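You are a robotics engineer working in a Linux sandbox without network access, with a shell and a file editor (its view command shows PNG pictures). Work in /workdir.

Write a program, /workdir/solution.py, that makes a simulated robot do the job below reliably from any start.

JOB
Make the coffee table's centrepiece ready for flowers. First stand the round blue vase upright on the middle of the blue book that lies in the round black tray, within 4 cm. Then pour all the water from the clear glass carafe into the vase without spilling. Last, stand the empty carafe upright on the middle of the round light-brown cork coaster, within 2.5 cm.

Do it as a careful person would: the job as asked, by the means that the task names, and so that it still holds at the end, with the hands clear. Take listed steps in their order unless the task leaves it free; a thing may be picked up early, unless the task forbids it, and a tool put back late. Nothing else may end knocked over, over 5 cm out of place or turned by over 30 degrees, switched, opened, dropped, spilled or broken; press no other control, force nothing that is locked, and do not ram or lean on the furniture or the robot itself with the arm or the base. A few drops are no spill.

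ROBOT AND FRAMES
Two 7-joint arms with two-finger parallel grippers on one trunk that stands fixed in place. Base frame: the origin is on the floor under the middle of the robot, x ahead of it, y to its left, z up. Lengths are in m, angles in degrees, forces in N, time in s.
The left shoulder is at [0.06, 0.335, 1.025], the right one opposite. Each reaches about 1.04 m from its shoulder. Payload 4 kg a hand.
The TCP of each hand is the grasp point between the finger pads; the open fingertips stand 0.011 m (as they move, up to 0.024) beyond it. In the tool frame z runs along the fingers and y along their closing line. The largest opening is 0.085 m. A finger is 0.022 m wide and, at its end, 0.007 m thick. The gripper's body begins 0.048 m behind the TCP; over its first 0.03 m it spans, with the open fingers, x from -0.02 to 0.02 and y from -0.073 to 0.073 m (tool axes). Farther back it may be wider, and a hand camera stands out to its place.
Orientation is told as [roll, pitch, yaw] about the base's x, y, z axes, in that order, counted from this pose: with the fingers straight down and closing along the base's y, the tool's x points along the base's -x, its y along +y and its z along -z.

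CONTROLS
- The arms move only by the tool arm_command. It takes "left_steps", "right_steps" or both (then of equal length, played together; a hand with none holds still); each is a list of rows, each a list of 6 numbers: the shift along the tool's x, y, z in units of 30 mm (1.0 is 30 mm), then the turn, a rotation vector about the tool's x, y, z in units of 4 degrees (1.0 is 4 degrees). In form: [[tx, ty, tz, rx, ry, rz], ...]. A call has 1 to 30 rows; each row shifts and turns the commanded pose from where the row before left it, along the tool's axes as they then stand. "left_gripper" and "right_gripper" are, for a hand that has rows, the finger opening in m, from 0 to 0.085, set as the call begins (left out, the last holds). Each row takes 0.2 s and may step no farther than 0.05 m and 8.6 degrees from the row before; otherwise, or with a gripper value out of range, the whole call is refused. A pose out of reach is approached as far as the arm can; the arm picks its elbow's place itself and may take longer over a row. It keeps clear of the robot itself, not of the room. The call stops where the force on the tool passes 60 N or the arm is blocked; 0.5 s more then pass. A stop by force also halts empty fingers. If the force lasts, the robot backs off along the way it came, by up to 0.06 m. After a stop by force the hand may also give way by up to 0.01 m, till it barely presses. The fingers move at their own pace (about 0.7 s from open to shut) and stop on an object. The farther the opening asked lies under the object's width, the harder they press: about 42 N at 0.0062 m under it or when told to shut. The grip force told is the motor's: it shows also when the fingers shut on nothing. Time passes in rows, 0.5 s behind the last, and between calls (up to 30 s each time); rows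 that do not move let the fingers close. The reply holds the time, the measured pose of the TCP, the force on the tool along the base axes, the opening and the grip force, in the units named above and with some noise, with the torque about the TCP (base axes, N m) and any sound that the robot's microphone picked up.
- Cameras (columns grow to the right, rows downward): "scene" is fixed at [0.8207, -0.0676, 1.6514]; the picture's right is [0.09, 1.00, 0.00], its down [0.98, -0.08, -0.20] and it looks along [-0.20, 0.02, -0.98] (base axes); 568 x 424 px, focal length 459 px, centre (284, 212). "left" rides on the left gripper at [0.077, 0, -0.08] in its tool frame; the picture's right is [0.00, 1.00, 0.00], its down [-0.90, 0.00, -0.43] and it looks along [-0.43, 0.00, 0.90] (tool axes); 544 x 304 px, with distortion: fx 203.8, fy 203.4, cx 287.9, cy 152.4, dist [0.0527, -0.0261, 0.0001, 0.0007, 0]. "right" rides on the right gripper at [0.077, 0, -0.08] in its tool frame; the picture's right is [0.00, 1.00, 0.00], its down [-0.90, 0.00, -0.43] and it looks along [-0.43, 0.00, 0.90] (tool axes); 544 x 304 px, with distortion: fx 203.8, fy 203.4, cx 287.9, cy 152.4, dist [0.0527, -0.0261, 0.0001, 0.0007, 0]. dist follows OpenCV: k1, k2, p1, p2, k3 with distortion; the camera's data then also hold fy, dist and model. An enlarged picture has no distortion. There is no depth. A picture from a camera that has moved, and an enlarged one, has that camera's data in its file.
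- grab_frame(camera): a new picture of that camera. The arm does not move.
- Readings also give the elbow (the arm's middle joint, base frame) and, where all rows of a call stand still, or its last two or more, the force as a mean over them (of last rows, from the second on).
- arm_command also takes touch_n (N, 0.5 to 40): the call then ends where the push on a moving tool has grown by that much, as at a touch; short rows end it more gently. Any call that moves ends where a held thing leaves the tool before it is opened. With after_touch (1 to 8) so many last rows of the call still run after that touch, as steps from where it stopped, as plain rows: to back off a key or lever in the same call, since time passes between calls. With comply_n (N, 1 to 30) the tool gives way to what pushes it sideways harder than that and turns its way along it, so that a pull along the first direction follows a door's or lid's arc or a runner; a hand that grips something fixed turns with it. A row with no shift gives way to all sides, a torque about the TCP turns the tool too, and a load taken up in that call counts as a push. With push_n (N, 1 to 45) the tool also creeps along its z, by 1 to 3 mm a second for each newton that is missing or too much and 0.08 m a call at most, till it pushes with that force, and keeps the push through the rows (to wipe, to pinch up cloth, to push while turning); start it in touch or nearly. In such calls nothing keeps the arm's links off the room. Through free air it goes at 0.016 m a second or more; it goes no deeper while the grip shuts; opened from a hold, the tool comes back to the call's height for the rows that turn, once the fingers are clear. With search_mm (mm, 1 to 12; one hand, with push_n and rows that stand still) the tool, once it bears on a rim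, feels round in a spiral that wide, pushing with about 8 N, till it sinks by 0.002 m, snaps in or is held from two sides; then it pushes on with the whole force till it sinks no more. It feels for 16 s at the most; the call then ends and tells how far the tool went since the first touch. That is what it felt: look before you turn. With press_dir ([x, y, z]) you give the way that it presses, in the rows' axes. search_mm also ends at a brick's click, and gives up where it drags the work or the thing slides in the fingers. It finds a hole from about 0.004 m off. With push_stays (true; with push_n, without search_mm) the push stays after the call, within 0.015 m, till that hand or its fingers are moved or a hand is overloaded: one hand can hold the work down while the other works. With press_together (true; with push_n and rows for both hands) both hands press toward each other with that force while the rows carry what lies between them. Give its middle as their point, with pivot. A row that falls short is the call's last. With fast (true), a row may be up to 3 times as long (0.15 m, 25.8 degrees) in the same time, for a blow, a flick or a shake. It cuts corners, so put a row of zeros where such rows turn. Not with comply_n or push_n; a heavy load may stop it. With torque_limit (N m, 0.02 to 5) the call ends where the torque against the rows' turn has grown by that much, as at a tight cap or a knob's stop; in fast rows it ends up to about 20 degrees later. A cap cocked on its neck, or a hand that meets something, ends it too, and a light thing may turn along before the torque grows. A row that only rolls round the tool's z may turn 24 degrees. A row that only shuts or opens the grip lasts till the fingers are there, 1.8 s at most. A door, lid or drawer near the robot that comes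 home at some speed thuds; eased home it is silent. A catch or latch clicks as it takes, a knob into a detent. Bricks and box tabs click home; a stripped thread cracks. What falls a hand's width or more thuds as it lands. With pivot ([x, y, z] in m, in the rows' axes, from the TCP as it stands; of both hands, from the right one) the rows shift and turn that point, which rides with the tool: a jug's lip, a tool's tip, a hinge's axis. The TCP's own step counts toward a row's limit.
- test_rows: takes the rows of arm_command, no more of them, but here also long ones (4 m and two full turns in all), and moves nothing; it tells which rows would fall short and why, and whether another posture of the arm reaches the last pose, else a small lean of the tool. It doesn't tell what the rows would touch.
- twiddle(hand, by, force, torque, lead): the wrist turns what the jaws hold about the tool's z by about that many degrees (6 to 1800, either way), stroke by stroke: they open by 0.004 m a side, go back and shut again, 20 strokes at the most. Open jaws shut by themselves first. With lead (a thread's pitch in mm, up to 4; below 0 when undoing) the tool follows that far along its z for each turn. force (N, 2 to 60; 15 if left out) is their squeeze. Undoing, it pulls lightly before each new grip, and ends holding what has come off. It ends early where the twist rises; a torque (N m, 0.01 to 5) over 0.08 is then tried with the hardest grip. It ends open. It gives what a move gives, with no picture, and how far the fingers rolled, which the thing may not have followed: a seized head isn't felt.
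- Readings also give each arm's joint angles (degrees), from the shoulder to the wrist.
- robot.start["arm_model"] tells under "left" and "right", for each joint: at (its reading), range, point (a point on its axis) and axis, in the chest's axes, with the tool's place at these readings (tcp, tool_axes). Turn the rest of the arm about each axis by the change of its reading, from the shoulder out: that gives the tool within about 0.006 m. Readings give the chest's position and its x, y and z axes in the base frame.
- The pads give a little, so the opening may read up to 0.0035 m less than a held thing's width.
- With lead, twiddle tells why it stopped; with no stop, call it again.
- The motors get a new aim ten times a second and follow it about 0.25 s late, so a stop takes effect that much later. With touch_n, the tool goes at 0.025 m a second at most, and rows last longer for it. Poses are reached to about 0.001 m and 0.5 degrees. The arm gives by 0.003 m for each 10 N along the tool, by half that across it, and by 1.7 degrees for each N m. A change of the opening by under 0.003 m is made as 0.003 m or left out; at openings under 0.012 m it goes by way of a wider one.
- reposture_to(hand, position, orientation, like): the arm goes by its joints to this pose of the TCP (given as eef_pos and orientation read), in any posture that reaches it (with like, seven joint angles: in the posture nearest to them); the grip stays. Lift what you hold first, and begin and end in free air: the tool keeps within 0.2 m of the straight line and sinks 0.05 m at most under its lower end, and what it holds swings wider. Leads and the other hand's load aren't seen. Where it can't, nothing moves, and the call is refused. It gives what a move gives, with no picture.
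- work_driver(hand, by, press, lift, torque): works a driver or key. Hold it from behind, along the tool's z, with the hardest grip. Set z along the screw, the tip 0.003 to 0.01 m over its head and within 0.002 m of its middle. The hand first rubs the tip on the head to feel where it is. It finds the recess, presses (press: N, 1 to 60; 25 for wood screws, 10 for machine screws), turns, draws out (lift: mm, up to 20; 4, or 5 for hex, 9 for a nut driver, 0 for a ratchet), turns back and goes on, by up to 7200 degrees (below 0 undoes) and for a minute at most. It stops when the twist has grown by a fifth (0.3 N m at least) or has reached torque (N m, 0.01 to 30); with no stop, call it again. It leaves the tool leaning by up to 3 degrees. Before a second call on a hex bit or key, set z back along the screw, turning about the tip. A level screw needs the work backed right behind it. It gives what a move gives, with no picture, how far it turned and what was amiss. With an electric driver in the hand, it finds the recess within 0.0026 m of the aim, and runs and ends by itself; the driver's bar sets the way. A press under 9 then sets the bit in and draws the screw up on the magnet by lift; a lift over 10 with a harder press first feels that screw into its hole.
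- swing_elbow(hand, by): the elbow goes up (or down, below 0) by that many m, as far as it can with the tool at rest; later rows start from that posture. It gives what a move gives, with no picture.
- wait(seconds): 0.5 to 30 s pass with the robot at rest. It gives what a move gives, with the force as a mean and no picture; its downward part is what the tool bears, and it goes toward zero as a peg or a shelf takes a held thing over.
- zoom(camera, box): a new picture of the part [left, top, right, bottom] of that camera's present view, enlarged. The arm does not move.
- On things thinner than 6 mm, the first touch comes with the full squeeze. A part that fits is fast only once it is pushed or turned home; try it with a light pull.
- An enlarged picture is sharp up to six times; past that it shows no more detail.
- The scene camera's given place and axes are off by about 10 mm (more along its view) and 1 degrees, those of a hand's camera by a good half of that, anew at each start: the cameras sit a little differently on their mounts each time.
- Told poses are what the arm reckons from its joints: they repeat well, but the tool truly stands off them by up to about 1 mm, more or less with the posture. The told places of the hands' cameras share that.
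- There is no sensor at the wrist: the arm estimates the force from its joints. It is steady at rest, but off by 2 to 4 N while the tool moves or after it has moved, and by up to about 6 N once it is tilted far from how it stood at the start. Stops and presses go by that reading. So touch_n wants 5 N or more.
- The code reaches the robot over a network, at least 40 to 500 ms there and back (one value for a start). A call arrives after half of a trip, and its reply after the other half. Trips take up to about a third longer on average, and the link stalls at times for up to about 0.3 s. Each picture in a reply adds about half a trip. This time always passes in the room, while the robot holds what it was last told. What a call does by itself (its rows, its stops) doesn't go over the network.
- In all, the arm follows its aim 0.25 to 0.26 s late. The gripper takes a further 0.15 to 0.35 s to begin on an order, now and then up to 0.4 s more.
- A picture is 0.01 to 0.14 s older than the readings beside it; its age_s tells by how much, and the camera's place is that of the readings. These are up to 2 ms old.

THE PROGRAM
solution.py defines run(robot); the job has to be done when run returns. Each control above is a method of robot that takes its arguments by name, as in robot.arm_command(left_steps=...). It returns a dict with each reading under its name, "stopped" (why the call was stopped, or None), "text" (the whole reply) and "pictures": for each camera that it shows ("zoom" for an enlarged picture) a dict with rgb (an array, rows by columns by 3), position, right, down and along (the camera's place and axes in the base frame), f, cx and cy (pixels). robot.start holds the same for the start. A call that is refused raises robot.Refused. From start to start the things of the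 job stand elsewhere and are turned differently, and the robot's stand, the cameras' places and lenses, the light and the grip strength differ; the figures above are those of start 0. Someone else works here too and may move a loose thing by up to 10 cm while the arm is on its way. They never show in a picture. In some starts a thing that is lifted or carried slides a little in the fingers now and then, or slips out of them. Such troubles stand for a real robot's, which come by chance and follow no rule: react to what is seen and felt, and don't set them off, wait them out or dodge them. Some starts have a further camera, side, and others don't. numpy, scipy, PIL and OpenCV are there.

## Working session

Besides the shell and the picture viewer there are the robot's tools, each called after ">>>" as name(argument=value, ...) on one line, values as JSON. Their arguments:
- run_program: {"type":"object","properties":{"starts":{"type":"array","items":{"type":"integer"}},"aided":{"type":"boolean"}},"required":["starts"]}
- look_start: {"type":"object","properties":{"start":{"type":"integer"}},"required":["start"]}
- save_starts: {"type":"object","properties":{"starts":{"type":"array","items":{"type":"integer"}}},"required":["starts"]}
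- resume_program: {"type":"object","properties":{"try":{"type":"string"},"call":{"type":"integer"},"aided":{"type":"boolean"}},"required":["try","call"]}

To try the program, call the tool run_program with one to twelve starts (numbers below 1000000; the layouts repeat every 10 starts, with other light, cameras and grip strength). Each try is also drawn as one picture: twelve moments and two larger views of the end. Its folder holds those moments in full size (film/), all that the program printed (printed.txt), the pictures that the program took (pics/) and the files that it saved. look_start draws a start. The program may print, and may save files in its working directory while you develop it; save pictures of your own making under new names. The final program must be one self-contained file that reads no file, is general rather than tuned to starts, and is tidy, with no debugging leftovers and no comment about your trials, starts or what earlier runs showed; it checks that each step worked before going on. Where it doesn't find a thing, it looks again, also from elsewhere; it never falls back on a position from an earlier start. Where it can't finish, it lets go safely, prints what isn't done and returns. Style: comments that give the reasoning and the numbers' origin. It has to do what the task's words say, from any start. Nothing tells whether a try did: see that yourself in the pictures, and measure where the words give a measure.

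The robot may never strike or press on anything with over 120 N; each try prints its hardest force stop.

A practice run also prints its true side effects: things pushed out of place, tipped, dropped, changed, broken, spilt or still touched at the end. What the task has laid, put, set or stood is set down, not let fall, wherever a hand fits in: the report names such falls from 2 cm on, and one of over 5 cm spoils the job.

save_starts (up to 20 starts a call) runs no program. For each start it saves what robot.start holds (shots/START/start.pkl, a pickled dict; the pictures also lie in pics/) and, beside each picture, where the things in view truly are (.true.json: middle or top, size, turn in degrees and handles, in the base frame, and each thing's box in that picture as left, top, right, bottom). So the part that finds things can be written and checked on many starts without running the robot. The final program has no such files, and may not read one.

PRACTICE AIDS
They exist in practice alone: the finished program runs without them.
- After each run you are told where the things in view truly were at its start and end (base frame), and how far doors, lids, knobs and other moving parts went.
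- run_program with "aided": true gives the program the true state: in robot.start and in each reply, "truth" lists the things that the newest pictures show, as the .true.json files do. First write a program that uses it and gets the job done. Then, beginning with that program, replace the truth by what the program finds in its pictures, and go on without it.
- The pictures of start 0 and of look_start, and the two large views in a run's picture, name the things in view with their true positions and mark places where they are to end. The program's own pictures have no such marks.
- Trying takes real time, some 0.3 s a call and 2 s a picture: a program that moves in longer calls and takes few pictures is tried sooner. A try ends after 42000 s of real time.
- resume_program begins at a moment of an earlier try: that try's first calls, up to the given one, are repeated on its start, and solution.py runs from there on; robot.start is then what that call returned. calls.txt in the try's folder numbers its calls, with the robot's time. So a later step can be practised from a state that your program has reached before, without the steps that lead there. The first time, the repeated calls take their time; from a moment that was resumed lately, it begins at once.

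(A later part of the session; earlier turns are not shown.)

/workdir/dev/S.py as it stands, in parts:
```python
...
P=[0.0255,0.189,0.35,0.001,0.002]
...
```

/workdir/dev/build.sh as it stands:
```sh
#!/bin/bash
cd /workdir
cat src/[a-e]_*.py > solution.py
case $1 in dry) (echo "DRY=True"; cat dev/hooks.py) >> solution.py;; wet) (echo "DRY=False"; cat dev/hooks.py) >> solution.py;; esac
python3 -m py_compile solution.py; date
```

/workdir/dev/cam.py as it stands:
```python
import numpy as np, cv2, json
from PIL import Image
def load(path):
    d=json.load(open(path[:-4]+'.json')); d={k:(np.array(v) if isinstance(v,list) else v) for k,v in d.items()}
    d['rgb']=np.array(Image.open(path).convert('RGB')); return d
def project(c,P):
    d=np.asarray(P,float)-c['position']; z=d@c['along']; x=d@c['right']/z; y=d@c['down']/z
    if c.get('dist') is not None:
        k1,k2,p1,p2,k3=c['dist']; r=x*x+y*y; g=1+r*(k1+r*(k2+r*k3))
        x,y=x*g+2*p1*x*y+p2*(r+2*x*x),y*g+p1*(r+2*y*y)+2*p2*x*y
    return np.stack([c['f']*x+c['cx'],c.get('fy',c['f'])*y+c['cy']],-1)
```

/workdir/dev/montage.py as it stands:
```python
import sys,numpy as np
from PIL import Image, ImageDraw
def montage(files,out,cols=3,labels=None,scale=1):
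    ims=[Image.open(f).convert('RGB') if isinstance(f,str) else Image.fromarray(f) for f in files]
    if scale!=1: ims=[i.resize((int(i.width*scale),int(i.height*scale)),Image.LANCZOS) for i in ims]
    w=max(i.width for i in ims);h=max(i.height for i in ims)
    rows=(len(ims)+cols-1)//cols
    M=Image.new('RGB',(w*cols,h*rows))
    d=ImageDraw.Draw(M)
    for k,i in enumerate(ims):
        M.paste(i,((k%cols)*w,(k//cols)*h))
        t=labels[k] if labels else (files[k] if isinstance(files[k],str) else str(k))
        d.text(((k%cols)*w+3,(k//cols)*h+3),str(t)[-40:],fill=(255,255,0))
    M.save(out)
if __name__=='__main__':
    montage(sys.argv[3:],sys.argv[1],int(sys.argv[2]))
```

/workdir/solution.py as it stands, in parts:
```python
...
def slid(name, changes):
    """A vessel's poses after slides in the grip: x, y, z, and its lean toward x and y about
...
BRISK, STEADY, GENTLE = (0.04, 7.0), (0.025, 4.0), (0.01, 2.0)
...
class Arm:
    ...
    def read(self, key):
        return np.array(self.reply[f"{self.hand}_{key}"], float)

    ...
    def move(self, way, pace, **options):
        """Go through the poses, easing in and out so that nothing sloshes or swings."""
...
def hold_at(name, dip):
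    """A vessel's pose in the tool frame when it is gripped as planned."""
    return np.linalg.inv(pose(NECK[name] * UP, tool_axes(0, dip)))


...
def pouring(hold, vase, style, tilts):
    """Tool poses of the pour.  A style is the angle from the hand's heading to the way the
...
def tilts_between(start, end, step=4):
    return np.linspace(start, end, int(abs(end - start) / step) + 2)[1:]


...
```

```bash
cd /workdir && for s in 0 3 4 5 6 7 9 12; do echo == $s; grep -v '^ *$' runs/012_start$s/printed.txt | grep -E 'Trouble|False|aim|water|style|one|real|moved'| cut -c1-110 | head -24; done
```

```text
== 0
[ 22  38.6] arm_command ['heard: thud', 'stopped in row 7 (right hand): the held thing left the tool; the comm
Trouble: the vase has slipped out of the fingers.
[ 86 120.2] water 0.266
[ 90 125.3] style [ 60.   85.2 170.2]
[ 93 132.1] aim err [ 0.3 -1.3 -0. ] shift [ 0.2 -0.8  0. ] 0.32
[107 168.6] water 0.113
Done: the vase is on the book, filled, and the carafe on the coaster.
real 1279 cpu 15
== 3
[  7  26.8] close vase False err [-37.2 -32.3  -0. ] 0.04
Something has been moved; looking for the vase again.
[ 67  98.1] water 0.255
[ 71 104.0] style [ 60.   77.4 162.4]
[ 73 111.5] arm_command ['stops so far: 1', 'stopped in row 29 (right hand): the arm was blocked; the commande
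Trouble: the right hand did not get through: stopped in row 29 (right hand): the arm was blocked; the commande
[111 169.3] water 0.254
[115 175.0] style [ 60.   77.4 162.4]
[117 182.6] arm_command ['stops so far: 2', 'stopped in row 29 (right hand): the arm was blocked; the commande
Trouble: the right hand did not get through: stopped in row 29 (right hand): the arm was blocked; the commande
[155 238.5] water 0.255
[159 245.1] style [ 60.   77.4 162.4]
[161 252.6] arm_command ['stops so far: 3', 'stopped in row 29 (right hand): the arm was blocked; the commande
[162 254.7] arm_command ['stops so far: 4', 'stopped in row 8 (right hand): the arm was blocked; the commanded
Trouble: the right hand did not get through: stopped in row 8 (right hand): the arm was blocked; the commanded
[199 307.0] water 0.261
[203 313.1] style [ 60.   77.4 162.4]
[205 320.7] arm_command ['stops so far: 5', 'stopped in row 29 (right hand): the arm was blocked; the commande
Trouble: the right hand did not get through: stopped in row 29 (right hand): the arm was blocked; the commande
[243 377.9] water 0.259
[247 383.9] style [ 60.   77.4 162.4]
Trouble: the carafe has slid in the fingers.
Trouble: the carafe has slid in the fingers.
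[318 478.9] water 0.248
== 4
[ 22  41.4] arm_command ['stopped in row 5 (right hand): the held thing left the tool; the commanded pose is n
Trouble: the vase has slipped out of the fingers.
[ 86 128.1] water 0.269
[ 90 134.0] style [ 60.   88.3 173.3]
[ 93 141.1] aim err [ 0.8 -0.3 -0. ] shift [ 4.8 -1.3  0. ] 0.39
[107 180.9] water 0.098
Done: the vase is on the book, filled, and the carafe on the coaster.
real 1408 cpu 19
== 5
[  9  27.5] close vase False err [ 44.  -10.5  -0. ] 0.15
Something has been moved; looking for the vase again.
[ 69  96.5] water 0.196
[ 73 101.9] style [ 60.  117.8 142.8]
Trouble: the carafe has slid in the fingers.
[111 148.1] water 0.25
[115 153.4] style [ 60.  117.8 142.8]
[118 158.7] aim err [-2.  -1.3 -0. ] shift [3.5 2.3 0. ] 0.39
[132 194.4] water 0.137
[136 199.4] style [ 60.  117.7 142.7]
[139 204.3] aim err [-1.5 -2.  -0. ] shift [3.5 2.5 0. ] 0.36
[153 239.0] water 0.147
Trouble: there is still water in the carafe.
[187 282.3] water 0.14
[191 287.5] style [ 60.  117.7 142.7]
[194 292.6] aim err [-1.7 -1.  -0. ] shift [3.2 3.  0. ] 0.3
[208 326.7] water 0.094
[212 332.4] style [ 60.  117.7 142.7]
Trouble: the carafe has slid in the fingers.
[250 378.2] water 0.148
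[254 383.6] style [ 60.  117.7 142.7]
[257 388.8] aim err [-1.7 -1.5 -0. ] shift [3.2 2.5 0. ] 0.33
[271 423.9] water 0.177
[275 429.1] style [ 60.  117.7 142.7]
== 6
Trouble: the vase has slid in the fingers.
[ 55  81.6] arm_command ['stopped in row 7 (right hand): the held thing left the tool; the commanded pose is n
Trouble: the right hand did not get through: stopped in row 7 (right hand): the held thing left the tool; the 
Trouble: the carafe has slid in the fingers.
[152 208.7] water 0.225
[156 212.9] style [ 60.   99.7 154.7]
[159 219.1] aim err [ 0.7  2.3 -0. ] shift [0.2 1.8 0. ] 0.34
[173 254.1] water 0.119
[177 258.0] style [ 60.  114.8 169.8]
[180 263.8] aim err [ 0.8  2.8 -0. ] shift [-0.2  2.3  0. ] 0.23
[194 298.6] water 0.111
Done: the vase is on the book, filled, and the carafe on the coaster.
real 1403 cpu 24
== 7
[  9  27.1] close vase False err [-24.  -7.  -0.] 0.18
Something has been moved; looking for the vase again.
[ 69 106.2] water 0.22
[ 73 112.4] style [ 60.   96.8 151.8]
[ 76 119.5] aim err [ 0.  -1.8 -0. ] shift [-0.5 -3.8  0. ] 0.33
[ 90 157.3] water 0.12
[ 94 162.8] style [ 60.   96.7 151.7]
[ 97 169.9] aim err [ 0.8 -1.5 -0. ] shift [ 0.8 -2.5  0. ] 0.24
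[111 208.8] water 0.119
Trouble: there is still water in the carafe.
[145 254.9] water 0.124
[149 260.8] style [ 60.   96.7 151.7]
[152 267.7] aim err [ 0.7 -1.5 -0. ] shift [ 0.2 -2.   0. ] 0.25
[166 305.3] water 0.124
[170 310.8] style [ 60.   96.7 151.7]
[173 317.1] aim err [ 0.8 -1.3 -0. ] shift [ 0.2 -1.8  0. ] 0.27
[187 353.6] water 0.121
Trouble: there is still water in the carafe.
[221 399.3] water 0.12
[225 405.1] style [ 60.   96.6 151.6]
[228 412.2] aim err [ 1.3 -1.3 -0. ] shift [ 0.8 -1.8  0. ] 0.24
[242 452.4] water 0.125
[246 458.5] style [ 60.   96.7 151.7]
[249 465.6] aim err [ 1.5 -1.5 -0. ] shift [ 1. -2.  0.] 0.24
== 9
[  7  26.5] close vase False err [ 1.   1.8 -0. ] 0.47
Something has been moved; looking for the vase again.
[ 67 107.7] water 0.251
[ 72 117.9] style [ 60.  127.2 182.2]
[ 75 124.5] aim err [-1.5 -1.  -0. ] shift [-2.5  2.   0. ] 0.26
[ 90 167.6] water 0.226
[ 94 175.6] style [ 60.   97.1 182.1]
Trouble: the carafe has slid in the fingers.
[132 229.9] water 0.152
[137 240.9] style [ 60.  127.1 182.1]
[140 247.0] aim err [-1.8 -0.8 -0. ] shift [-2.8  2.7  0. ] 0.32
[155 286.6] water 0.088
[159 293.8] style [ 60.   97.1 182.1]
[162 301.0] aim err [-1.5 -0.3 -0. ] shift [-3.   2.7  0. ] 0.32
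[176 339.8] water 0.071
Done: the vase is on the book, filled, and the carafe on the coaster.
real 1429 cpu 23
== 12
[ 60  94.4] water 0.14
[ 64 100.8] style [ 60.   89.3 174.3]
[ 67 108.8] aim err [-0.5  3.  -0. ] shift [-4.5 -3.   0. ] 0.33
[ 81 148.0] water 0.012
Done: the vase is on the book, filled, and the carafe on the coaster.
real 1165 cpu 12
```

```bash
cd /workdir && g(){ grep -v '^ *$' runs/012_start$1/printed.txt | grep -v -E 'close .* True|look '| cut -c1-170; }; g 0 | sed -n '3,12p'; echo; g 4 | sed -n '3,12p'; echo; g 6 | sed -n '3,42p'; echo; g 3 | grep -E '^\[ (69|7[0-6]) '
```

```text
[  5  22.4] right at [ 595. -224.  675.] miss 0.9 0.3 q [-46.  86. -56. 102.  71.  12.  26.]
[ 17  32.6] hold rim [ 0.8  0.4 -0.5] lean [0.2 0.5] q 0.74 tilt 0 centre err [ 0.1 -0.1  0.4] true tilt 0 w 72.8 41.3 F [ 0.1 -0.8  0.2]
[ 19  34.3] hold rim [ 0.8  0.4 -0.5] lean [0.2 0.5] q 0.74 tilt 1 centre err [-0.4 -1.2  0.3] true tilt 0 w 72.8 42.1 F [  0.    0.3 -10.9]
[ 21  36.3] hold rim [ 0.8  0.4 -0.5] lean [0.2 0.5] q 0.74 tilt 0 centre err [-0.5 -0.6  0.8] true tilt 0 w 72.8 41.2 F [ -0.9   0.1 -10.1]
[ 22  38.6] arm_command ['heard: thud', 'stopped in row 7 (right hand): the held thing left the tool; the commanded pose is now the measured one']
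Trouble: the vase has slipped out of the fingers.
[ 23  39.6] TRUTH MOVED vase [0.646, -0.169, 0.53] [0.631, -0.164, 0.525] 0
[ 29  50.1] GRASP vase right 45
[ 31  56.1] right at [ 598. -233.  676.] miss 4.6 0.4 q [-47.  85. -56. 102.  69.  12.  28.]
[ 43  66.7] hold rim [ 1.3  0.1 -0.5] lean [0.2 0.2] q 0.74 tilt 0 centre err [ 0.2 -0.1  0.4] true tilt 0 w 72.8 41.2 F [-2.8 -1.6 -0.3]

[  5  24.0] right at [ 460. -394.  685.] miss 3.1 0.4 q [-74.  89. -70. 108.  65.  46.  56.]
[ 17  35.4] hold rim [ 1.2  0.3 -1. ] lean [0.5 0.2] q 0.62 tilt 1 centre err [ 0.6 -0.5 -0.6] true tilt 0 w 73.7 38.1 F [ 0.2 -0.6  4. ]
[ 19  37.3] hold rim [ 1.2  0.3 -1. ] lean [0.5 0.2] q 0.62 tilt 1 centre err [ 0.1 -0.9  0. ] true tilt 0 w 73.7 38.4 F [-0.3  0.4 -7. ]
[ 21  39.2] hold rim [ 1.2  0.3 -1. ] lean [0.5 0.2] q 0.62 tilt 1 centre err [ 0.2 -0.8 -0.6] true tilt 0 w 73.7 38.4 F [-0.4  0.5 -7.7]
[ 22  41.4] arm_command ['stopped in row 5 (right hand): the held thing left the tool; the commanded pose is now the measured one']
Trouble: the vase has slipped out of the fingers.
[ 29  54.2] GRASP vase right 45
[ 31  59.2] right at [ 441. -397.  675.] miss 1.5 0.2 q [-86.  96. -67. 115.  71.  35.  50.]
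[ 43  70.2] hold rim [ 1.1 -0.  -0.5] lean [ 0.2 -0. ] q 0.77 tilt 0 centre err [ 0.1 -0.5  0.2] true tilt 0 w 73.0 38.3 F [-1.2  0.8  2.8]
[ 45  71.9] hold rim [ 1.1 -0.  -0.5] lean [ 0.2 -0. ] q 0.77 tilt 1 centre err [-0.1 -0.7  0.1] true tilt 1 w 73.0 37.7 F [-0.4  0.6 -7.4]

[  5  24.3] right at [ 484. -272.  687.] miss 1.3 0.4 q [-55.  90. -72. 104.  64.  49.  58.]
[ 17  34.8] hold rim [ 0.9 -0.2 -1.3] lean [ 0.5 -0.5] q 0.75 tilt 1 centre err [ 0.2  2.  -0.8] true tilt 0 w 73.8 19.8 F [-1.1  2.5  5.3]
[ 19  36.5] hold rim [ 0.9 -0.2 -1.3] lean [ 0.5 -0.5] q 0.76 tilt 1 centre err [ 0.1  1.8 -0.7] true tilt 0 w 73.8 19.5 F [-0.2  1.2 -6.5]
[ 21  38.3] hold rim [ 0.9 -0.2 -1. ] lean [ 0.5 -0.5] q 0.76 tilt 1 centre err [-0.1  1.7 -0.4] true tilt 0 w 73.8 19.7 F [ 0.   1.3 -7.2]
[ 23  40.5] hold rim [ 6.9 -0.2 -4.3] lean [ 2.4 -0.7] q 0.83 tilt 2 centre err [-0.4  1.1 -1.4] true tilt 2 w 72.8 17.0 F [ 0.9  2.  -6.3]
Trouble: the vase has slid in the fingers.
[ 26  43.0] hold rim [ 6.9 -0.2 -4.3] lean [ 2.4 -0.7] q 0.83 tilt 2 centre err [-0.3  1.2 -0.7] true tilt 2 w 72.8 16.9 F [ 0.9  2.  -6.4]
[ 28  45.3] hold rim [ 6.9 -0.3 -4.1] lean [ 2.4 -1. ] q 0.83 tilt 0 centre err [-0.4  1.8 -0.9] true tilt 0 w 72.8 17.3 F [ 0.7  0.6 -4.4]
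[ 30  49.5] arm_command ['stopped in row 9 (right hand): the force on the tool changed by as much as was asked; the commanded pose now l']
[ 31  49.5] hold rim [ 7.  -0.3 -4.1] lean [ 2.6 -1. ] q 0.82 tilt 0 centre err [-0.5  1.5 -1.3] true tilt 1 w 72.8 16.9 F [ 0.6  2.6 -3.6]
[ 31  49.5] release foot [ 479.9 -203.4  429.7] [0.429, 0.622] F [ 0.6  2.6 -3.6]
[ 36  60.0] GRASP vase right 55
[ 38  65.6] right at [ 483. -267.  686.] miss 2.6 0.3 q [-54.  90. -72. 104.  65.  49.  57.]
[ 50  76.0] hold rim [ 1.4 -0.2 -1.3] lean [ 0.5 -0.5] q 0.77 tilt 1 centre err [-0.3  1.3 -0.4] true tilt 0 w 73.8 20.1 F [1.3 2.1 2.4]
[ 52  77.7] hold rim [ 1.4 -0.2 -1.3] lean [ 0.5 -0.5] q 0.76 tilt 1 centre err [-0.1  1.1 -0.2] true tilt 0 w 73.8 19.4 F [ 1.4  1.8 -6.5]
[ 54  79.5] hold rim [ 1.8 -0.2 -1.3] lean [ 0.7 -0.5] q 0.76 tilt 1 centre err [ 0.3  1.6 -0.5] true tilt 0 w 73.8 19.4 F [ 0.1  1.6 -6.5]
[ 55  81.6] arm_command ['stopped in row 7 (right hand): the held thing left the tool; the commanded pose is now the measured one']
Trouble: the right hand did not get through: stopped in row 7 (right hand): the held thing left the tool; the commanded pose is now the measured one.
[ 57  83.8] release foot [ 482.2 -204.3  568.9] [0.43, 0.62] F [-0.2  0.6  0.6]
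[ 62  94.2] GRASP vase right 55
[ 64  99.8] right at [ 477. -263.  686.] miss 2.1 0.1 q [-54.  90. -71. 105.  64.  48.  57.]
[ 76 110.5] hold rim [ 1.4 -0.2 -1.3] lean [ 0.5 -0.5] q 0.76 tilt 1 centre err [ 0.1  1.6 -0.6] true tilt 0 w 73.5 19.9 F [-2.   0.9  4.4]
[ 78 112.2] hold rim [ 1.4 -0.2 -1.5] lean [ 0.5 -0.5] q 0.74 tilt 1 centre err [ 0.2  0.9 -0.3] true tilt 1 w 73.5 19.5 F [-1.6  1.2 -6.6]
[ 80 114.0] hold rim [ 1.4 -0.3 -1.3] lean [ 0.5 -0.7] q 0.76 tilt 0 centre err [ 0.1  1.4 -0.1] true tilt 0 w 73.5 19.6 F [-0.6  1.6 -6. ]
[ 82 116.3] hold rim [ 1.7 -0.3 -1. ] lean [ 0.5 -0.7] q 0.75 tilt 1 centre err [-1.   1.2 -0.2] true tilt 0 w 73.5 19.9 F [ 0.4  2.4 -6.9]
[ 86 121.7] right at [635. 148. 739.] miss 1.5 0.3 q [ 10.  75. -55.  76.  89.  30. -37.]
[ 88 121.7] hold rim [ 3.4 -0.2 -6. ] lean [0.5 0. ] q 0.74 tilt 1 centre err [ 1.   3.9 -0.2] true tilt 1 w 73.5 18.8 F [ 0.9  0.7 -7.7]
[ 90 124.8] hold rim [ 2.9 -0.  -9. ] lean [1.2 1.7] q 0.69 tilt 2 centre err [-0.   3.2 -0.4] true tilt 2 w 73.1 18.6 F [ 0.4  0.  -7. ]
[ 92 128.8] arm_command ['stopped in row 9 (right hand): the force on the tool changed by as much as was asked; the commanded pose now l']
[ 93 128.8] hold rim [ 2.5 -0.3 -8.8] lean [0.7 1.7] q 0.69 tilt 0 centre err [-0.1  3.3 -0.4] true tilt 1 w 73.1 18.1 F [ 1.7  1.6 -4.4]
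[ 93 128.8] release foot [636.4 147.5 457.6] [0.456, 0.649] F [ 1.7  1.6 -4.4]
[ 98 140.3] GRASP carafe right 30
[100 145.8] right at [ 749. -240.  728.] miss 2.4 0.3 q [-22.  72. -28. 102.  23. -39.  24.]
[112 157.6] hold rim [ 2.9 -0.   0.7] lean [0.7 0.2] q 0.50 tilt 1 centre err [2.4 1.1 1.2] true tilt 0 w 57.0 20.0 F [ 2.9 -1.  -0.1]
[114 160.1] hold rim [ 2.   0.6 -0. ] lean [0.2 1. ] q 0.53 tilt 1 centre err [2.1 0.6 1.7] true tilt 1 w 56.7 18.7 F [ 2.8  0.8 -9.4]
[116 162.0] hold rim [2.  0.4 0. ] lean [0.2 0.7] q 0.54 tilt 1 centre err [1.6 0.1 1.2] true tilt 1 w 56.7 18.5 F [ 1.7  2.3 -8.2]
[118 164.7] hold rim [ 5.5  0.1 -8.8] lean [ 1.7 -0. ] q 0.45 tilt 2 centre err [2.1 1.  1.1] true tilt 2 w 59.8 19.9 F [  1.8   0.3 -10.1]
Trouble: the carafe has slid in the fingers.
[121 167.2] hold rim [ 5.5  0.1 -8.8] lean [ 1.7 -0. ] q 0.48 tilt 2 centre err [2.  1.2 1.9] true tilt 2 w 59.8 19.6 F [  1.7   0.4 -10.1]
[123 169.4] hold rim [ 5.5  0.1 -8.8] lean [1.7 0.2] q 0.49 tilt 0 centre err [2.7 0.5 1.1] true tilt 0 w 59.8 19.8 F [ 1.7  1.3 -6.7]

[ 70 104.0] right at [607. 150. 775.] miss 0.5 0.1 q [ 42.  64. -18.  94. -50. -52.  34.]
[ 71 104.0] style [ 60.   77.4 162.4]
[ 72 104.0] hold rim [-0.7 -1.1 -0.5] lean [-1.9 -1. ] q 0.32 tilt 1 centre err [-0.1  1.2  0.6] true tilt 1 w 57.6 23.1 F [ 0.2  0.5 -6.7]
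[ 73 111.5] arm_command ['stops so far: 1', 'stopped in row 29 (right hand): the arm was blocked; the commanded pose is now the measured one']
[ 74 118.0] arm_command ['stops so far: 1']
[ 74 118.0] right at [608. 150. 774.] miss 1.3 0.6 q [ 44.  64. -17.  93. -51. -51.  34.]
[ 75 119.1] wait ['stops so far: 1']
[ 76 120.1] wait ['stops so far: 1']
```

View /workdir/runs/012_start0/film.png

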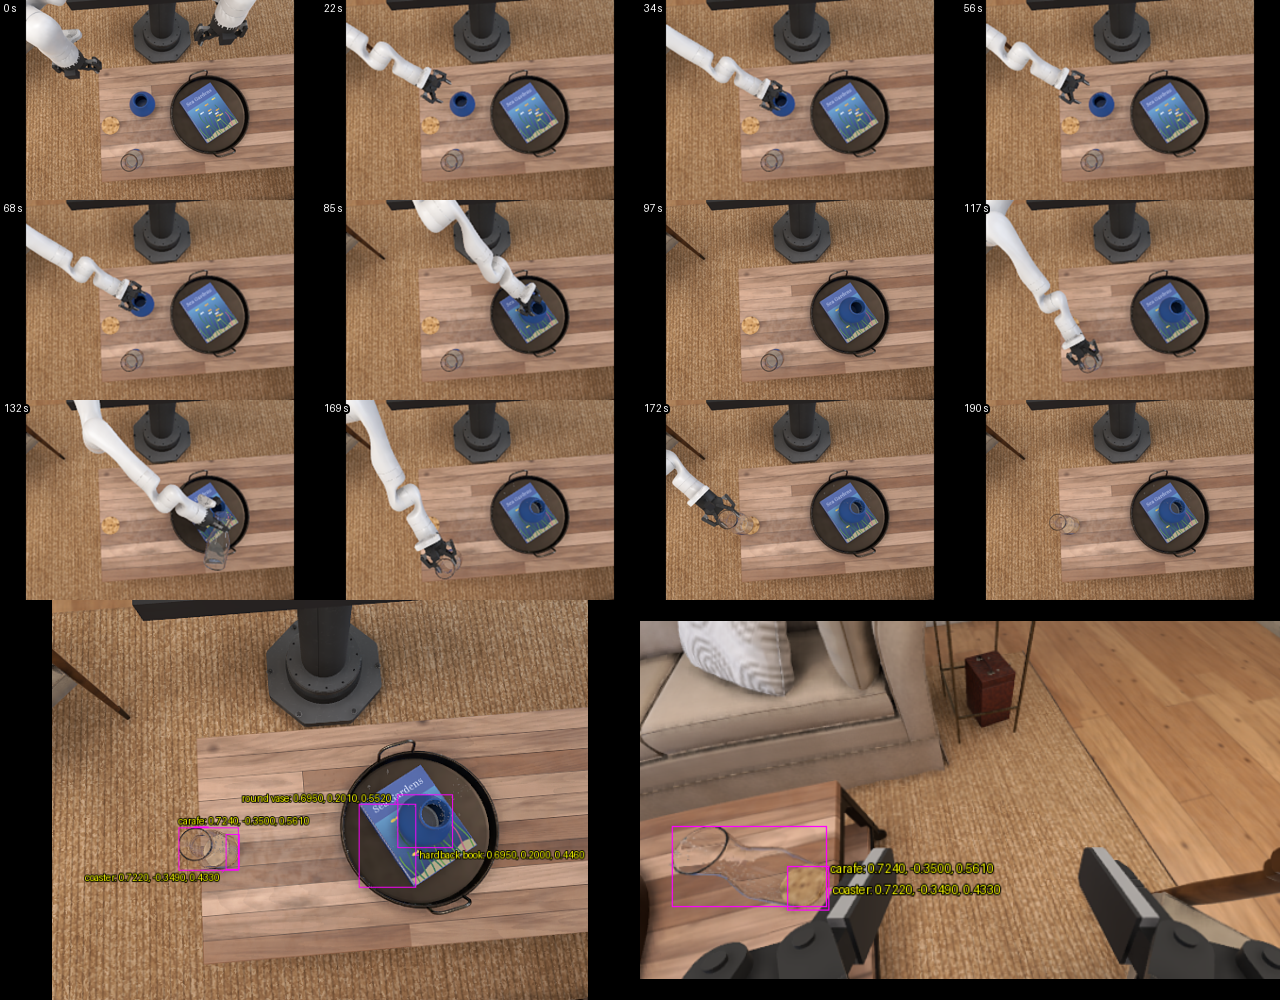

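```bash
cd /workdir; ls runs/012_start3/film; grep -E '^(72|73|74|161|162) ' runs/012_start3/calls.txt | cut -c1-300;  g(){ grep -v '^ *$' runs/012_start$1/printed.txt | grep -v -E 'close .* True|look '| cut -c1-150; }; g 4 | grep -E '^\[( 89| 9[0-9]|10[0-8]) '; g 9 | grep -E '^\[ (7[0-9]|8[0-9]|90) '
```

```text
00_0s.png
01_59s.png
02_128s.png
03_215s.png
04_313s.png
05_384s.png
06_480s.png
07_557s.png
08_622s.png
09_665s.png
10_711s.png
11_736s.png
72 104.3 s grab_frame
73 111.5 s arm_command
74 118.0 s arm_command
161 252.6 s arm_command
162 254.7 s arm_command
[ 89 134.0] right at [636.  63. 774.] miss 1.4 0.3 q [ 26.  62. -17. 108. -16. -52.  20.]
[ 90 134.0] style [ 60.   88.3 173.3]
[ 91 134.0] hold rim [ 6.6  0.4 -0.7] lean [4.3 1. ] q 0.44 tilt 4 centre err [ 0.8 -0.5  0.9] true tilt 3 w 56.2 37.3 F [-0.8  0.7 -7.8]
[ 92 141.1] right at [730. 196. 722.] miss 2.3 0.7 q [  8.  98. -82.  46.  61.  32. 107.]
[ 93 141.1] hold rim [ 6.7 -0.3 -1.7] lean [3.3 0.2] q 0.30 tilt 58 centre err [ 0.3  1.9 -1.2] true tilt 59 w 56.2 37.3 F [-0.8  0.8 -5.7]
[ 93 141.1] aim err [ 0.8 -0.3 -0. ] shift [ 4.8 -1.3  0. ] 0.39
[ 94 145.4] right at [718. 196. 687.] miss 2.3 0.6 q [ 17.  83. -28.  63.  56. -16.  82.]
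[ 95 145.4] hold rim [ 6.5  0.8 -1.2] lean [3.1 1.4] q 0.25 tilt 79 centre err [0.6 2.8 0.1] true tilt 79 w 56.2 37.8 F [ 0.1  1.4 -7. ]
[ 96 151.4] right at [707. 198. 695.] miss 0.9 0.1 q [ 29.  80.  -8.  72.  26. -36. 102.]
[ 97 151.4] hold rim [ 4.9  1.  -2.2] lean [-0.   3.3] q 0.31 tilt 94 centre err [2.6 9.5 1.5] true tilt 93 w 56.2 38.3 F [-1.   1.3 -6.9]
[ 98 157.2] right at [692. 198. 704.] miss 0.7 0.3 q [ 38.  82.   1.  78.   6. -55. 118.]
[ 99 157.2] hold rim [ 6.1  0.5 -0.6] lean [ 3.6 -0. ] q 0.36 tilt 109 centre err [-0.4  0.  -0.8] true tilt 109 w 56.2 37.1 F [-1.2  0.5 -6. ]
[100 161.7] right at [675. 203. 715.] miss 0.8 0.3 q [ 43.  88.   6.  77.   3. -70. 130.]
[102 163.8] hold rim [ 6.4  0.7 -0.9] lean [3.6 1. ] q 0.43 tilt 129 centre err [0.4 1.5 1. ] true tilt 128 w 56.2 37.5 F [-0.9  0.7 -4.8]
[104 176.2] right at [637.  60. 775.] miss 1.0 0.3 q [ 33.  62.  -6. 109. -11. -55.   7.]
[106 180.9] right at [ 919. -135.  769.] miss 0.9 0.3 q [ -6.  77. -29.  60.  50. -10. -12.]
[107 180.9] hold rim [10.4 -0.2 -4.9] lean [1.7 1.4] q 0.30 tilt 2 centre err [ 5.2 -1.7 -0.2] true tilt 3 w 56.6 37.5 F [-1.6  0.2 -5.8]
[107 180.9] water 0.098
[ 71 117.9] left at [733. 290. 776.] miss 1.5 0.2 q [  22.   75.  -13.   58. -105.  -80.   48.]
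[ 72 117.9] style [ 60.  127.2 182.2]
[ 73 117.9] hold rim [ 1.4 -2.2 -0.4] lean [-1.  -3.6] q 0.33 tilt 4 centre err [-4.8  4.5  0.4] true tilt 0 w 57.6 43.3 F [ 2.8  0.1 -5. ]
[ 74 124.5] left at [740. 409. 725.] miss 1.1 0.7 q [  11.   76.   -7.   58. -112.  -68.  -26.]
[ 75 124.5] hold rim [ 1.9  0.  -0.3] lean [0.5 0. ] q 0.36 tilt 63 centre err [-1.8 -2.6  0.1] true tilt 63 w 57.2 43.0 F [ 2.7  1.  -3.8]
[ 75 124.5] aim err [-1.5 -1.  -0. ] shift [-2.5  2.   0. ] 0.26
[ 76 128.4] left at [720. 413. 686.] miss 1.7 0.6 q [  16.   77.    1.   72. -100.  -58.  -58.]
[ 77 128.4] hold rim [ 1.4 -0.2 -0.6] lean [-1.2 -0.5] q 0.29 tilt 77 centre err [-1.7  2.4 -2. ] true tilt 78 w 57.2 43.3 F [ 3.3  1.1 -6.5]
[ 78 134.3] left at [710. 410. 695.] miss 1.2 0.2 q [ 22.  78.   8.  83. -87. -57. -91.]
[ 79 134.3] hold rim [ 2.  -0.1 -0.4] lean [-0.2  0.5] q 0.38 tilt 95 centre err [-1.4  0.8  0.7] true tilt 95 w 57.2 43.3 F [ 1.7  0.9 -7.4]
[ 80 139.9] left at [696. 409. 704.] miss 0.6 0.4 q [  27.   82.   11.   87.  -81.  -64. -114.]
[ 81 139.9] hold rim [ 2.3 -1.1 -0.9] lean [-0.5 -1.2] q 0.39 tilt 109 centre err [-0.9  0.4 -2.9] true tilt 110 w 57.2 42.7 F [ 2.7  2.8 -6.3]
[ 82 144.1] left at [675. 410. 715.] miss 1.1 0.6 q [  30.   90.   14.   86.  -83.  -74. -135.]
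[ 84 146.2] hold rim [ 2.3 -1.1 -1.4] lean [-0.5 -1. ] q 0.51 tilt 128 centre err [ 0.   1.7 -1.6] true tilt 129 w 57.2 42.7 F [ 1.8  2.8 -3.8]
[ 86 157.3] left at [733. 291. 776.] miss 1.3 0.6 q [  21.   74.  -14.   58. -104.  -79.   48.]
[ 89 167.6] left at [686.  38. 771.] miss 1.0 0.4 q [-17.  73. -42.  96.  50. -18.  16.]
[ 90 167.6] hold rim [12.2 -1.3 -3. ] lean [ 7.4 -1.2] q 0.35 tilt 8 centre err [ 2.9 -3.1 -0.3] true tilt 9 w 56.0 38.2 F [-0.8 -1.8 -4.7]
[ 90 167.6] water 0.226
```

View /workdir/runs/012_start3/film.png

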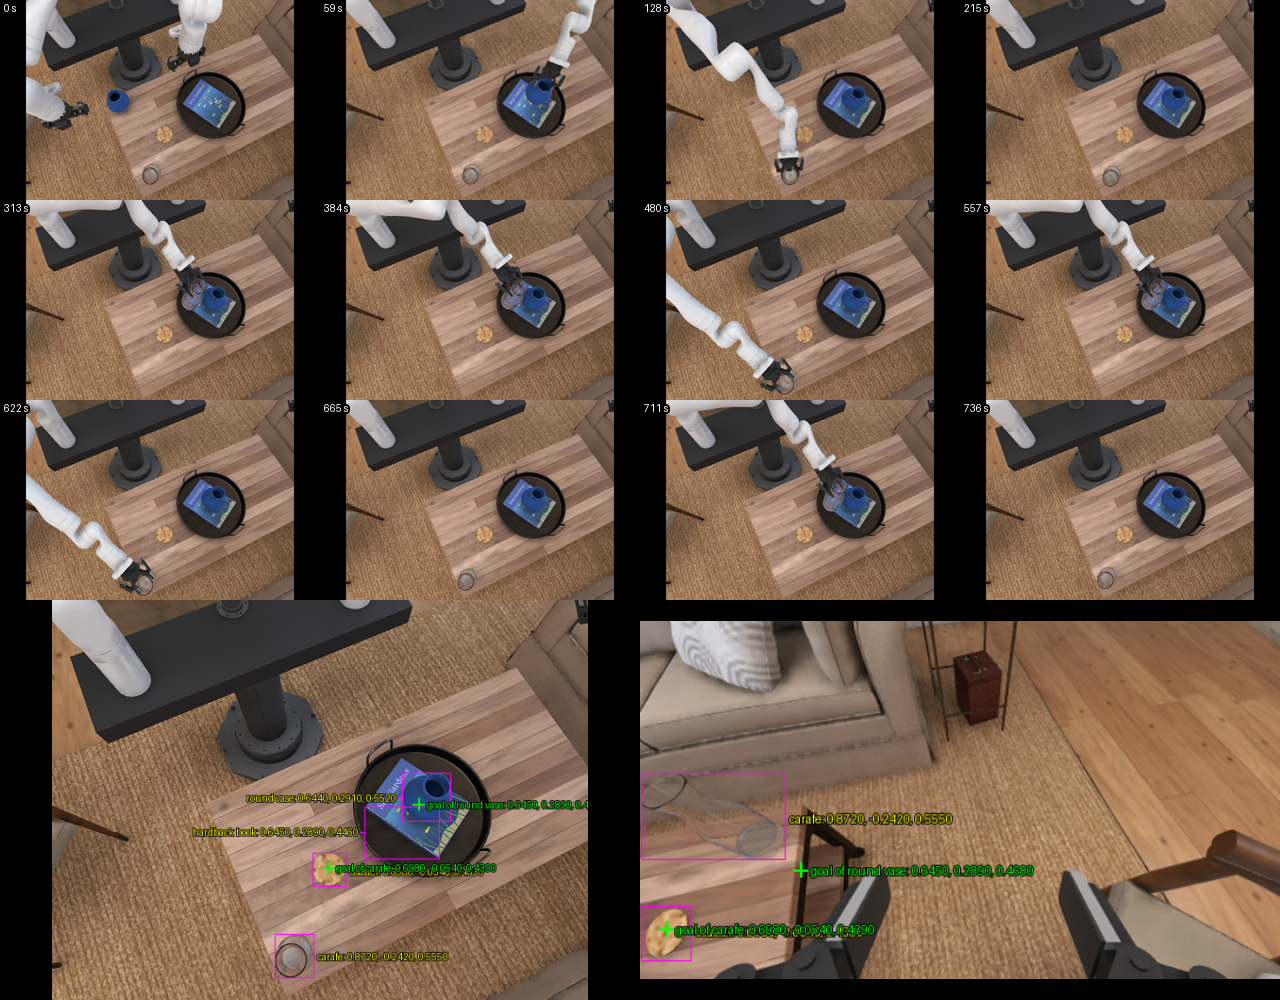

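```bash
cd /workdir && cat > dev/e6.py <<'E'

def run(robot):
    arm=Arm(robot,'right'); hold=hold_at('carafe',30)@slid('carafe',np.array([[0,0,0,-.002,-.001]]))[0]
    vase=np.array([.642,.295,.457]); style=(60,77.4,162.4)
    try: arm.move(pouring(hold,vase,style,tilts_between(1,60)),STEADY)
    except Trouble as e: print(e)
    print(arm.reply['text']); robot.grab_frame(camera='scene'); robot.grab_frame(camera='left')
    arm.move(pouring(hold,vase,style,tilts_between(55,0)),STEADY)
    for t in range(6,61,6):
        try: arm.move(pouring(hold,vase,style,tilts_between(t-6,t)),STEADY)
        except Trouble as e: print(e)
        print(t,arm.read('elbow')*1000,arm.read('contact_force'))
    print((' '*150+'\n')*20)
E
dev/build.sh dry; cat dev/e6.py >> solution.py
python3 - <<'E'
import sys,re,glob,json; sys.path.insert(0,'dev')
from montage import montage
from PIL import Image
import numpy as np
print(open(sorted(glob.glob('runs/012_start0/pics/*right.json'))[-3]).read())
print(open('runs/012_start0/calls.txt').read()[-1000:].replace('\n','; '))
print(' '.join(f.split('/')[-1] for f in sorted(glob.glob('runs/012_start0/pics/*png'))[-24:]))
E
```

```text
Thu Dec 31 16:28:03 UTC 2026
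{"position": [0.6938, -0.3809, 0.7737], "right": [0.6918, -0.7221, -0.0005], "down": [-0.5793, -0.5546, -0.5973], "along": [0.431, 0.4135, -0.802], "f": 203.8, "cx": 287.9, "cy": 152.4, "fy": 203.4, "dist": [0.0527, -0.0261, 0.0001, 0.0007, 0], "model": "radial", "age_s": 0.039}
ame; 87 120.8 s grab_frame; 88 121.3 s test_rows; 89 125.3 s arm_command; 90 125.4 s grab_frame; 91 125.6 s grab_frame; 92 132.1 s arm_command; 93 132.2 s grab_frame; 94 135.4 s arm_command; 95 135.4 s grab_frame; 96 141.2 s arm_command; 97 141.3 s grab_frame; 98 146.7 s arm_command; 99 146.7 s grab_frame; 100 150.7 s arm_command; 101 152.8 s wait; 102 152.8 s grab_frame; 103 159.2 s arm_command; 104 164.6 s arm_command; 105 164.6 s test_rows; 106 168.6 s arm_command; 107 168.6 s grab_frame; 108 168.9 s grab_frame; 109 169.0 s grab_frame; 110 169.1 s grab_frame; 111 169.2 s grab_frame; 112 169.3 s test_rows; 113 172.4 s arm_command; 114 172.4 s grab_frame; 115 172.6 s grab_frame; 116 175.5 s arm_command; 117 175.5 s grab_frame; 118 177.3 s arm_command; 119 179.5 s arm_command; 120 179.5 s grab_frame; 121 181.1 s arm_command; 122 184.0 s arm_command; 123 185.7 s arm_command; 124 189.1 s reposture_to; 125 189.2 s grab_frame; 126 189.8 s grab_frame; 127 189.9 s grab_frame; 128 190.1 s grab_frame; 129 190.2 s zoom; 130 190.2 s zoom; 
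102_right.png 103_scene.png 106_scene.png 107_right.png 110_right.png 112_right.png 115_right.png 117_right.png 121_right.png 128_right.png 129_scene.png 130_left.png 131_right.png 132_scene.png 135_scene.png 136_right.png 138_right.png 141_right.png 147_scene.png 148_left.png 149_right.png 150_scene.png 151_zoom.png 152_zoom.png
```

>>> resume_program(try="012_start3", call=72, aided=true)

```text
start 3: the program ran to its end; ended at 136 s after 14 calls; force stops 0; side effects: carafe tipped; carafe is still touched; picture: runs/013_start3/film.png
truly, at the start (base frame, m): round vase middle [0.406, -0.227, 0.525], turned -48.0 degrees; hardback book middle [0.645, 0.289, 0.446], turned 28.0 degrees; carafe middle [0.865, -0.214, 0.555], turned -12.0 degrees; coaster middle [0.698, -0.054, 0.433], turned 126.0 degrees
truly, at the end (base frame, m): round vase middle [0.644, 0.292, 0.552], turned -19.0 degrees; hardback book middle [0.645, 0.289, 0.446], turned 28.0 degrees; carafe middle [0.768, 0.24, 0.616], turned 71.0 degrees; coaster middle [0.698, -0.054, 0.433], turned 126.0 degrees; blue book cover middle [0.644, 0.291, 0.456], turned to -0.0 degrees (shut 0.0, open 178.0); round tray middle [0.655, 0.289, 0.49], turned 12.0 degrees; coffee table middle [0.653, 0.279, 0.233], turned 0.0 degrees
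truly, parts that move: blue book cover turns from 0 (shut) to 178 (open) degrees: -0 at the start, -0 to -0 on the way, -0 at the end
```

```bash
cd /workdir && grep -v '^ *$' runs/013_start3/printed.txt | cut -c1-260; python3 - <<'E'
import sys,re,glob,json,pickle; sys.path.insert(0,'dev')
from montage import montage
from cam import load
import numpy as np
# map grab_frame calls to pictures
def pics(run):
    calls=[l.split() for l in open(f'runs/{run}/calls.txt')]
    g=[int(c[0]) for c in calls if len(c)>3 and c[3] in('grab_frame','zoom')]
    f=[x for x in sorted(glob.glob(f'runs/{run}/pics/*.png')) if '/000_' not in x]
    print(run,len(g),len(f)); return dict(zip(g,f))
ims=[];lab=[]
for s in (0,4,5,6,7,9,12):
    run=f'012_start{s}'; P=pics(run); L=open(f'runs/{run}/printed.txt').read()
    W=[(int(a),b) for a,b in re.findall(r'\[ *(\d+) +[\d.]+\] water ([-\d.]+)',L)]
    if s==5: W=W[1:]
    for c,w in W[:3 if s in(5,9) else 2]:
        if c in P: ims.append(load(P[c])['rgb'][170:,205:385]); lab.append(f'{s} {c} {w}')
montage(ims,'dev/m1.png',4,lab,scale=2.5)
E
```

```text
the right hand did not get through: stopped in row 29 (right hand): the arm was blocked; the commanded pose is now the measured one
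time: 111.2
left_eef_pos: [0.521, 0.7206, 0.925]
left_orientation: [-0.2, 54.8, -165.2]
left_contact_force: [3.0, 1.7, 0.2]
left_torque: [-0.09, 0.39, -0.22]
left_width: 0.0848
left_finger_force: 0.0
left_joint angles: [-85.8, 42.3, -43.3, 115.2, 40.7, -14.1, 3.6]
left_elbow: [0.073, 0.6099, 1.339]
right_eef_pos: [0.7097, 0.255, 0.661]
right_orientation: [46.1, 12.0, -45.9]
right_contact_force: [1.3, -0.3, -5.2]
right_torque: [0.16, 0.65, -0.11]
right_width: 0.0576
right_finger_force: 24.3
right_joint angles: [28.9, 85.5, -24.7, 47.3, 3.5, 5.7, 104.2]
right_elbow: [0.4299, -0.1329, 1.0601]
right joints allow a turn about the tool's z of: [340.0, -120.0]
chest position: [0.0, -0.0001, 1.0249]
chest axes: [[1.0, 0.0, -0.0001], [0.0, 1.0, 0.0001], [0.0001, -0.0001, 1.0]]
stops so far: 1
stopped in row 29 (right hand): the arm was blocked; the commanded pose is now the measured one
[  0   0.0] right at [610. 152. 774.] miss 0.9 0.1 q [ 43.  64. -18.  93. -51. -50.  35.]
[  0   0.0] right at [632. 152. 772.] miss 0.3 0.3 q [ 40.  63. -16.  91. -46. -41.  43.]
6 [ 351.1  -96.9 1219.1] [ 1.5 -0.9 -6.6]
[  0   0.0] right at [654. 154. 770.] miss 0.9 0.3 q [ 38.  62. -12.  88. -43. -31.  51.]
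12 [ 356.9 -107.  1222. ] [ 0.6 -0.1 -7.2]
[  0   0.0] right at [673. 162. 768.] miss 0.6 0.1 q [ 37.  63.  -9.  83. -40. -22.  58.]
18 [ 359.9 -108.1 1219.1] [ 0.6 -0.8 -5.7]
[  0   0.0] right at [690. 172. 766.] miss 1.1 0.1 q [ 37.  64.  -6.  78. -35. -14.  64.]
24 [ 364.1 -106.8 1211.8] [-0.1 -0.2 -6.4]
[  0   0.0] right at [706. 184. 765.] miss 0.2 0.1 q [ 37.  65.  -4.  72. -30.  -6.  69.]
30 [ 369.1 -105.9 1201.9] [ 0.6  0.7 -6.7]
[  0   0.0] right at [718. 200. 757.] miss 0.9 0.2 q [ 36.  68.  -4.  66. -24.  -2.  74.]
36 [ 377.9 -104.8 1183. ] [ 0.8  0.4 -5.9]
[  0   0.0] right at [727. 215. 750.] miss 1.2 0.2 q [ 34.  71.  -7.  61. -18.   1.  80.]
42 [ 391.  -109.9 1163. ] [ 0.9  0.5 -5.8]
[  0   0.0] right at [729. 232. 733.] miss 9.2 0.7 q [ 33.  75. -10.  55. -11.   4.  87.]
48 [ 401.  -110.9 1137.2] [ 0.9  0.6 -6.6]
the right hand did not get through: stopped in row 5 (right hand): the arm was blocked; the commanded pose is now the measured one
54 [ 420.1 -119.  1080.9] [ 1.   1.3 -6.5]
the right hand did not get through: stopped in row 7 (right hand): the arm was blocked; the commanded pose is now the measured one
60 [ 431.9 -136.1 1058.1] [ 1.1 -0.4 -5.4]
012_start0 62 62
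012_start4 76 76
012_start5 168 168
012_start6 104 104
012_start7 355 355
012_start9 89 89
012_start12 49 49
```

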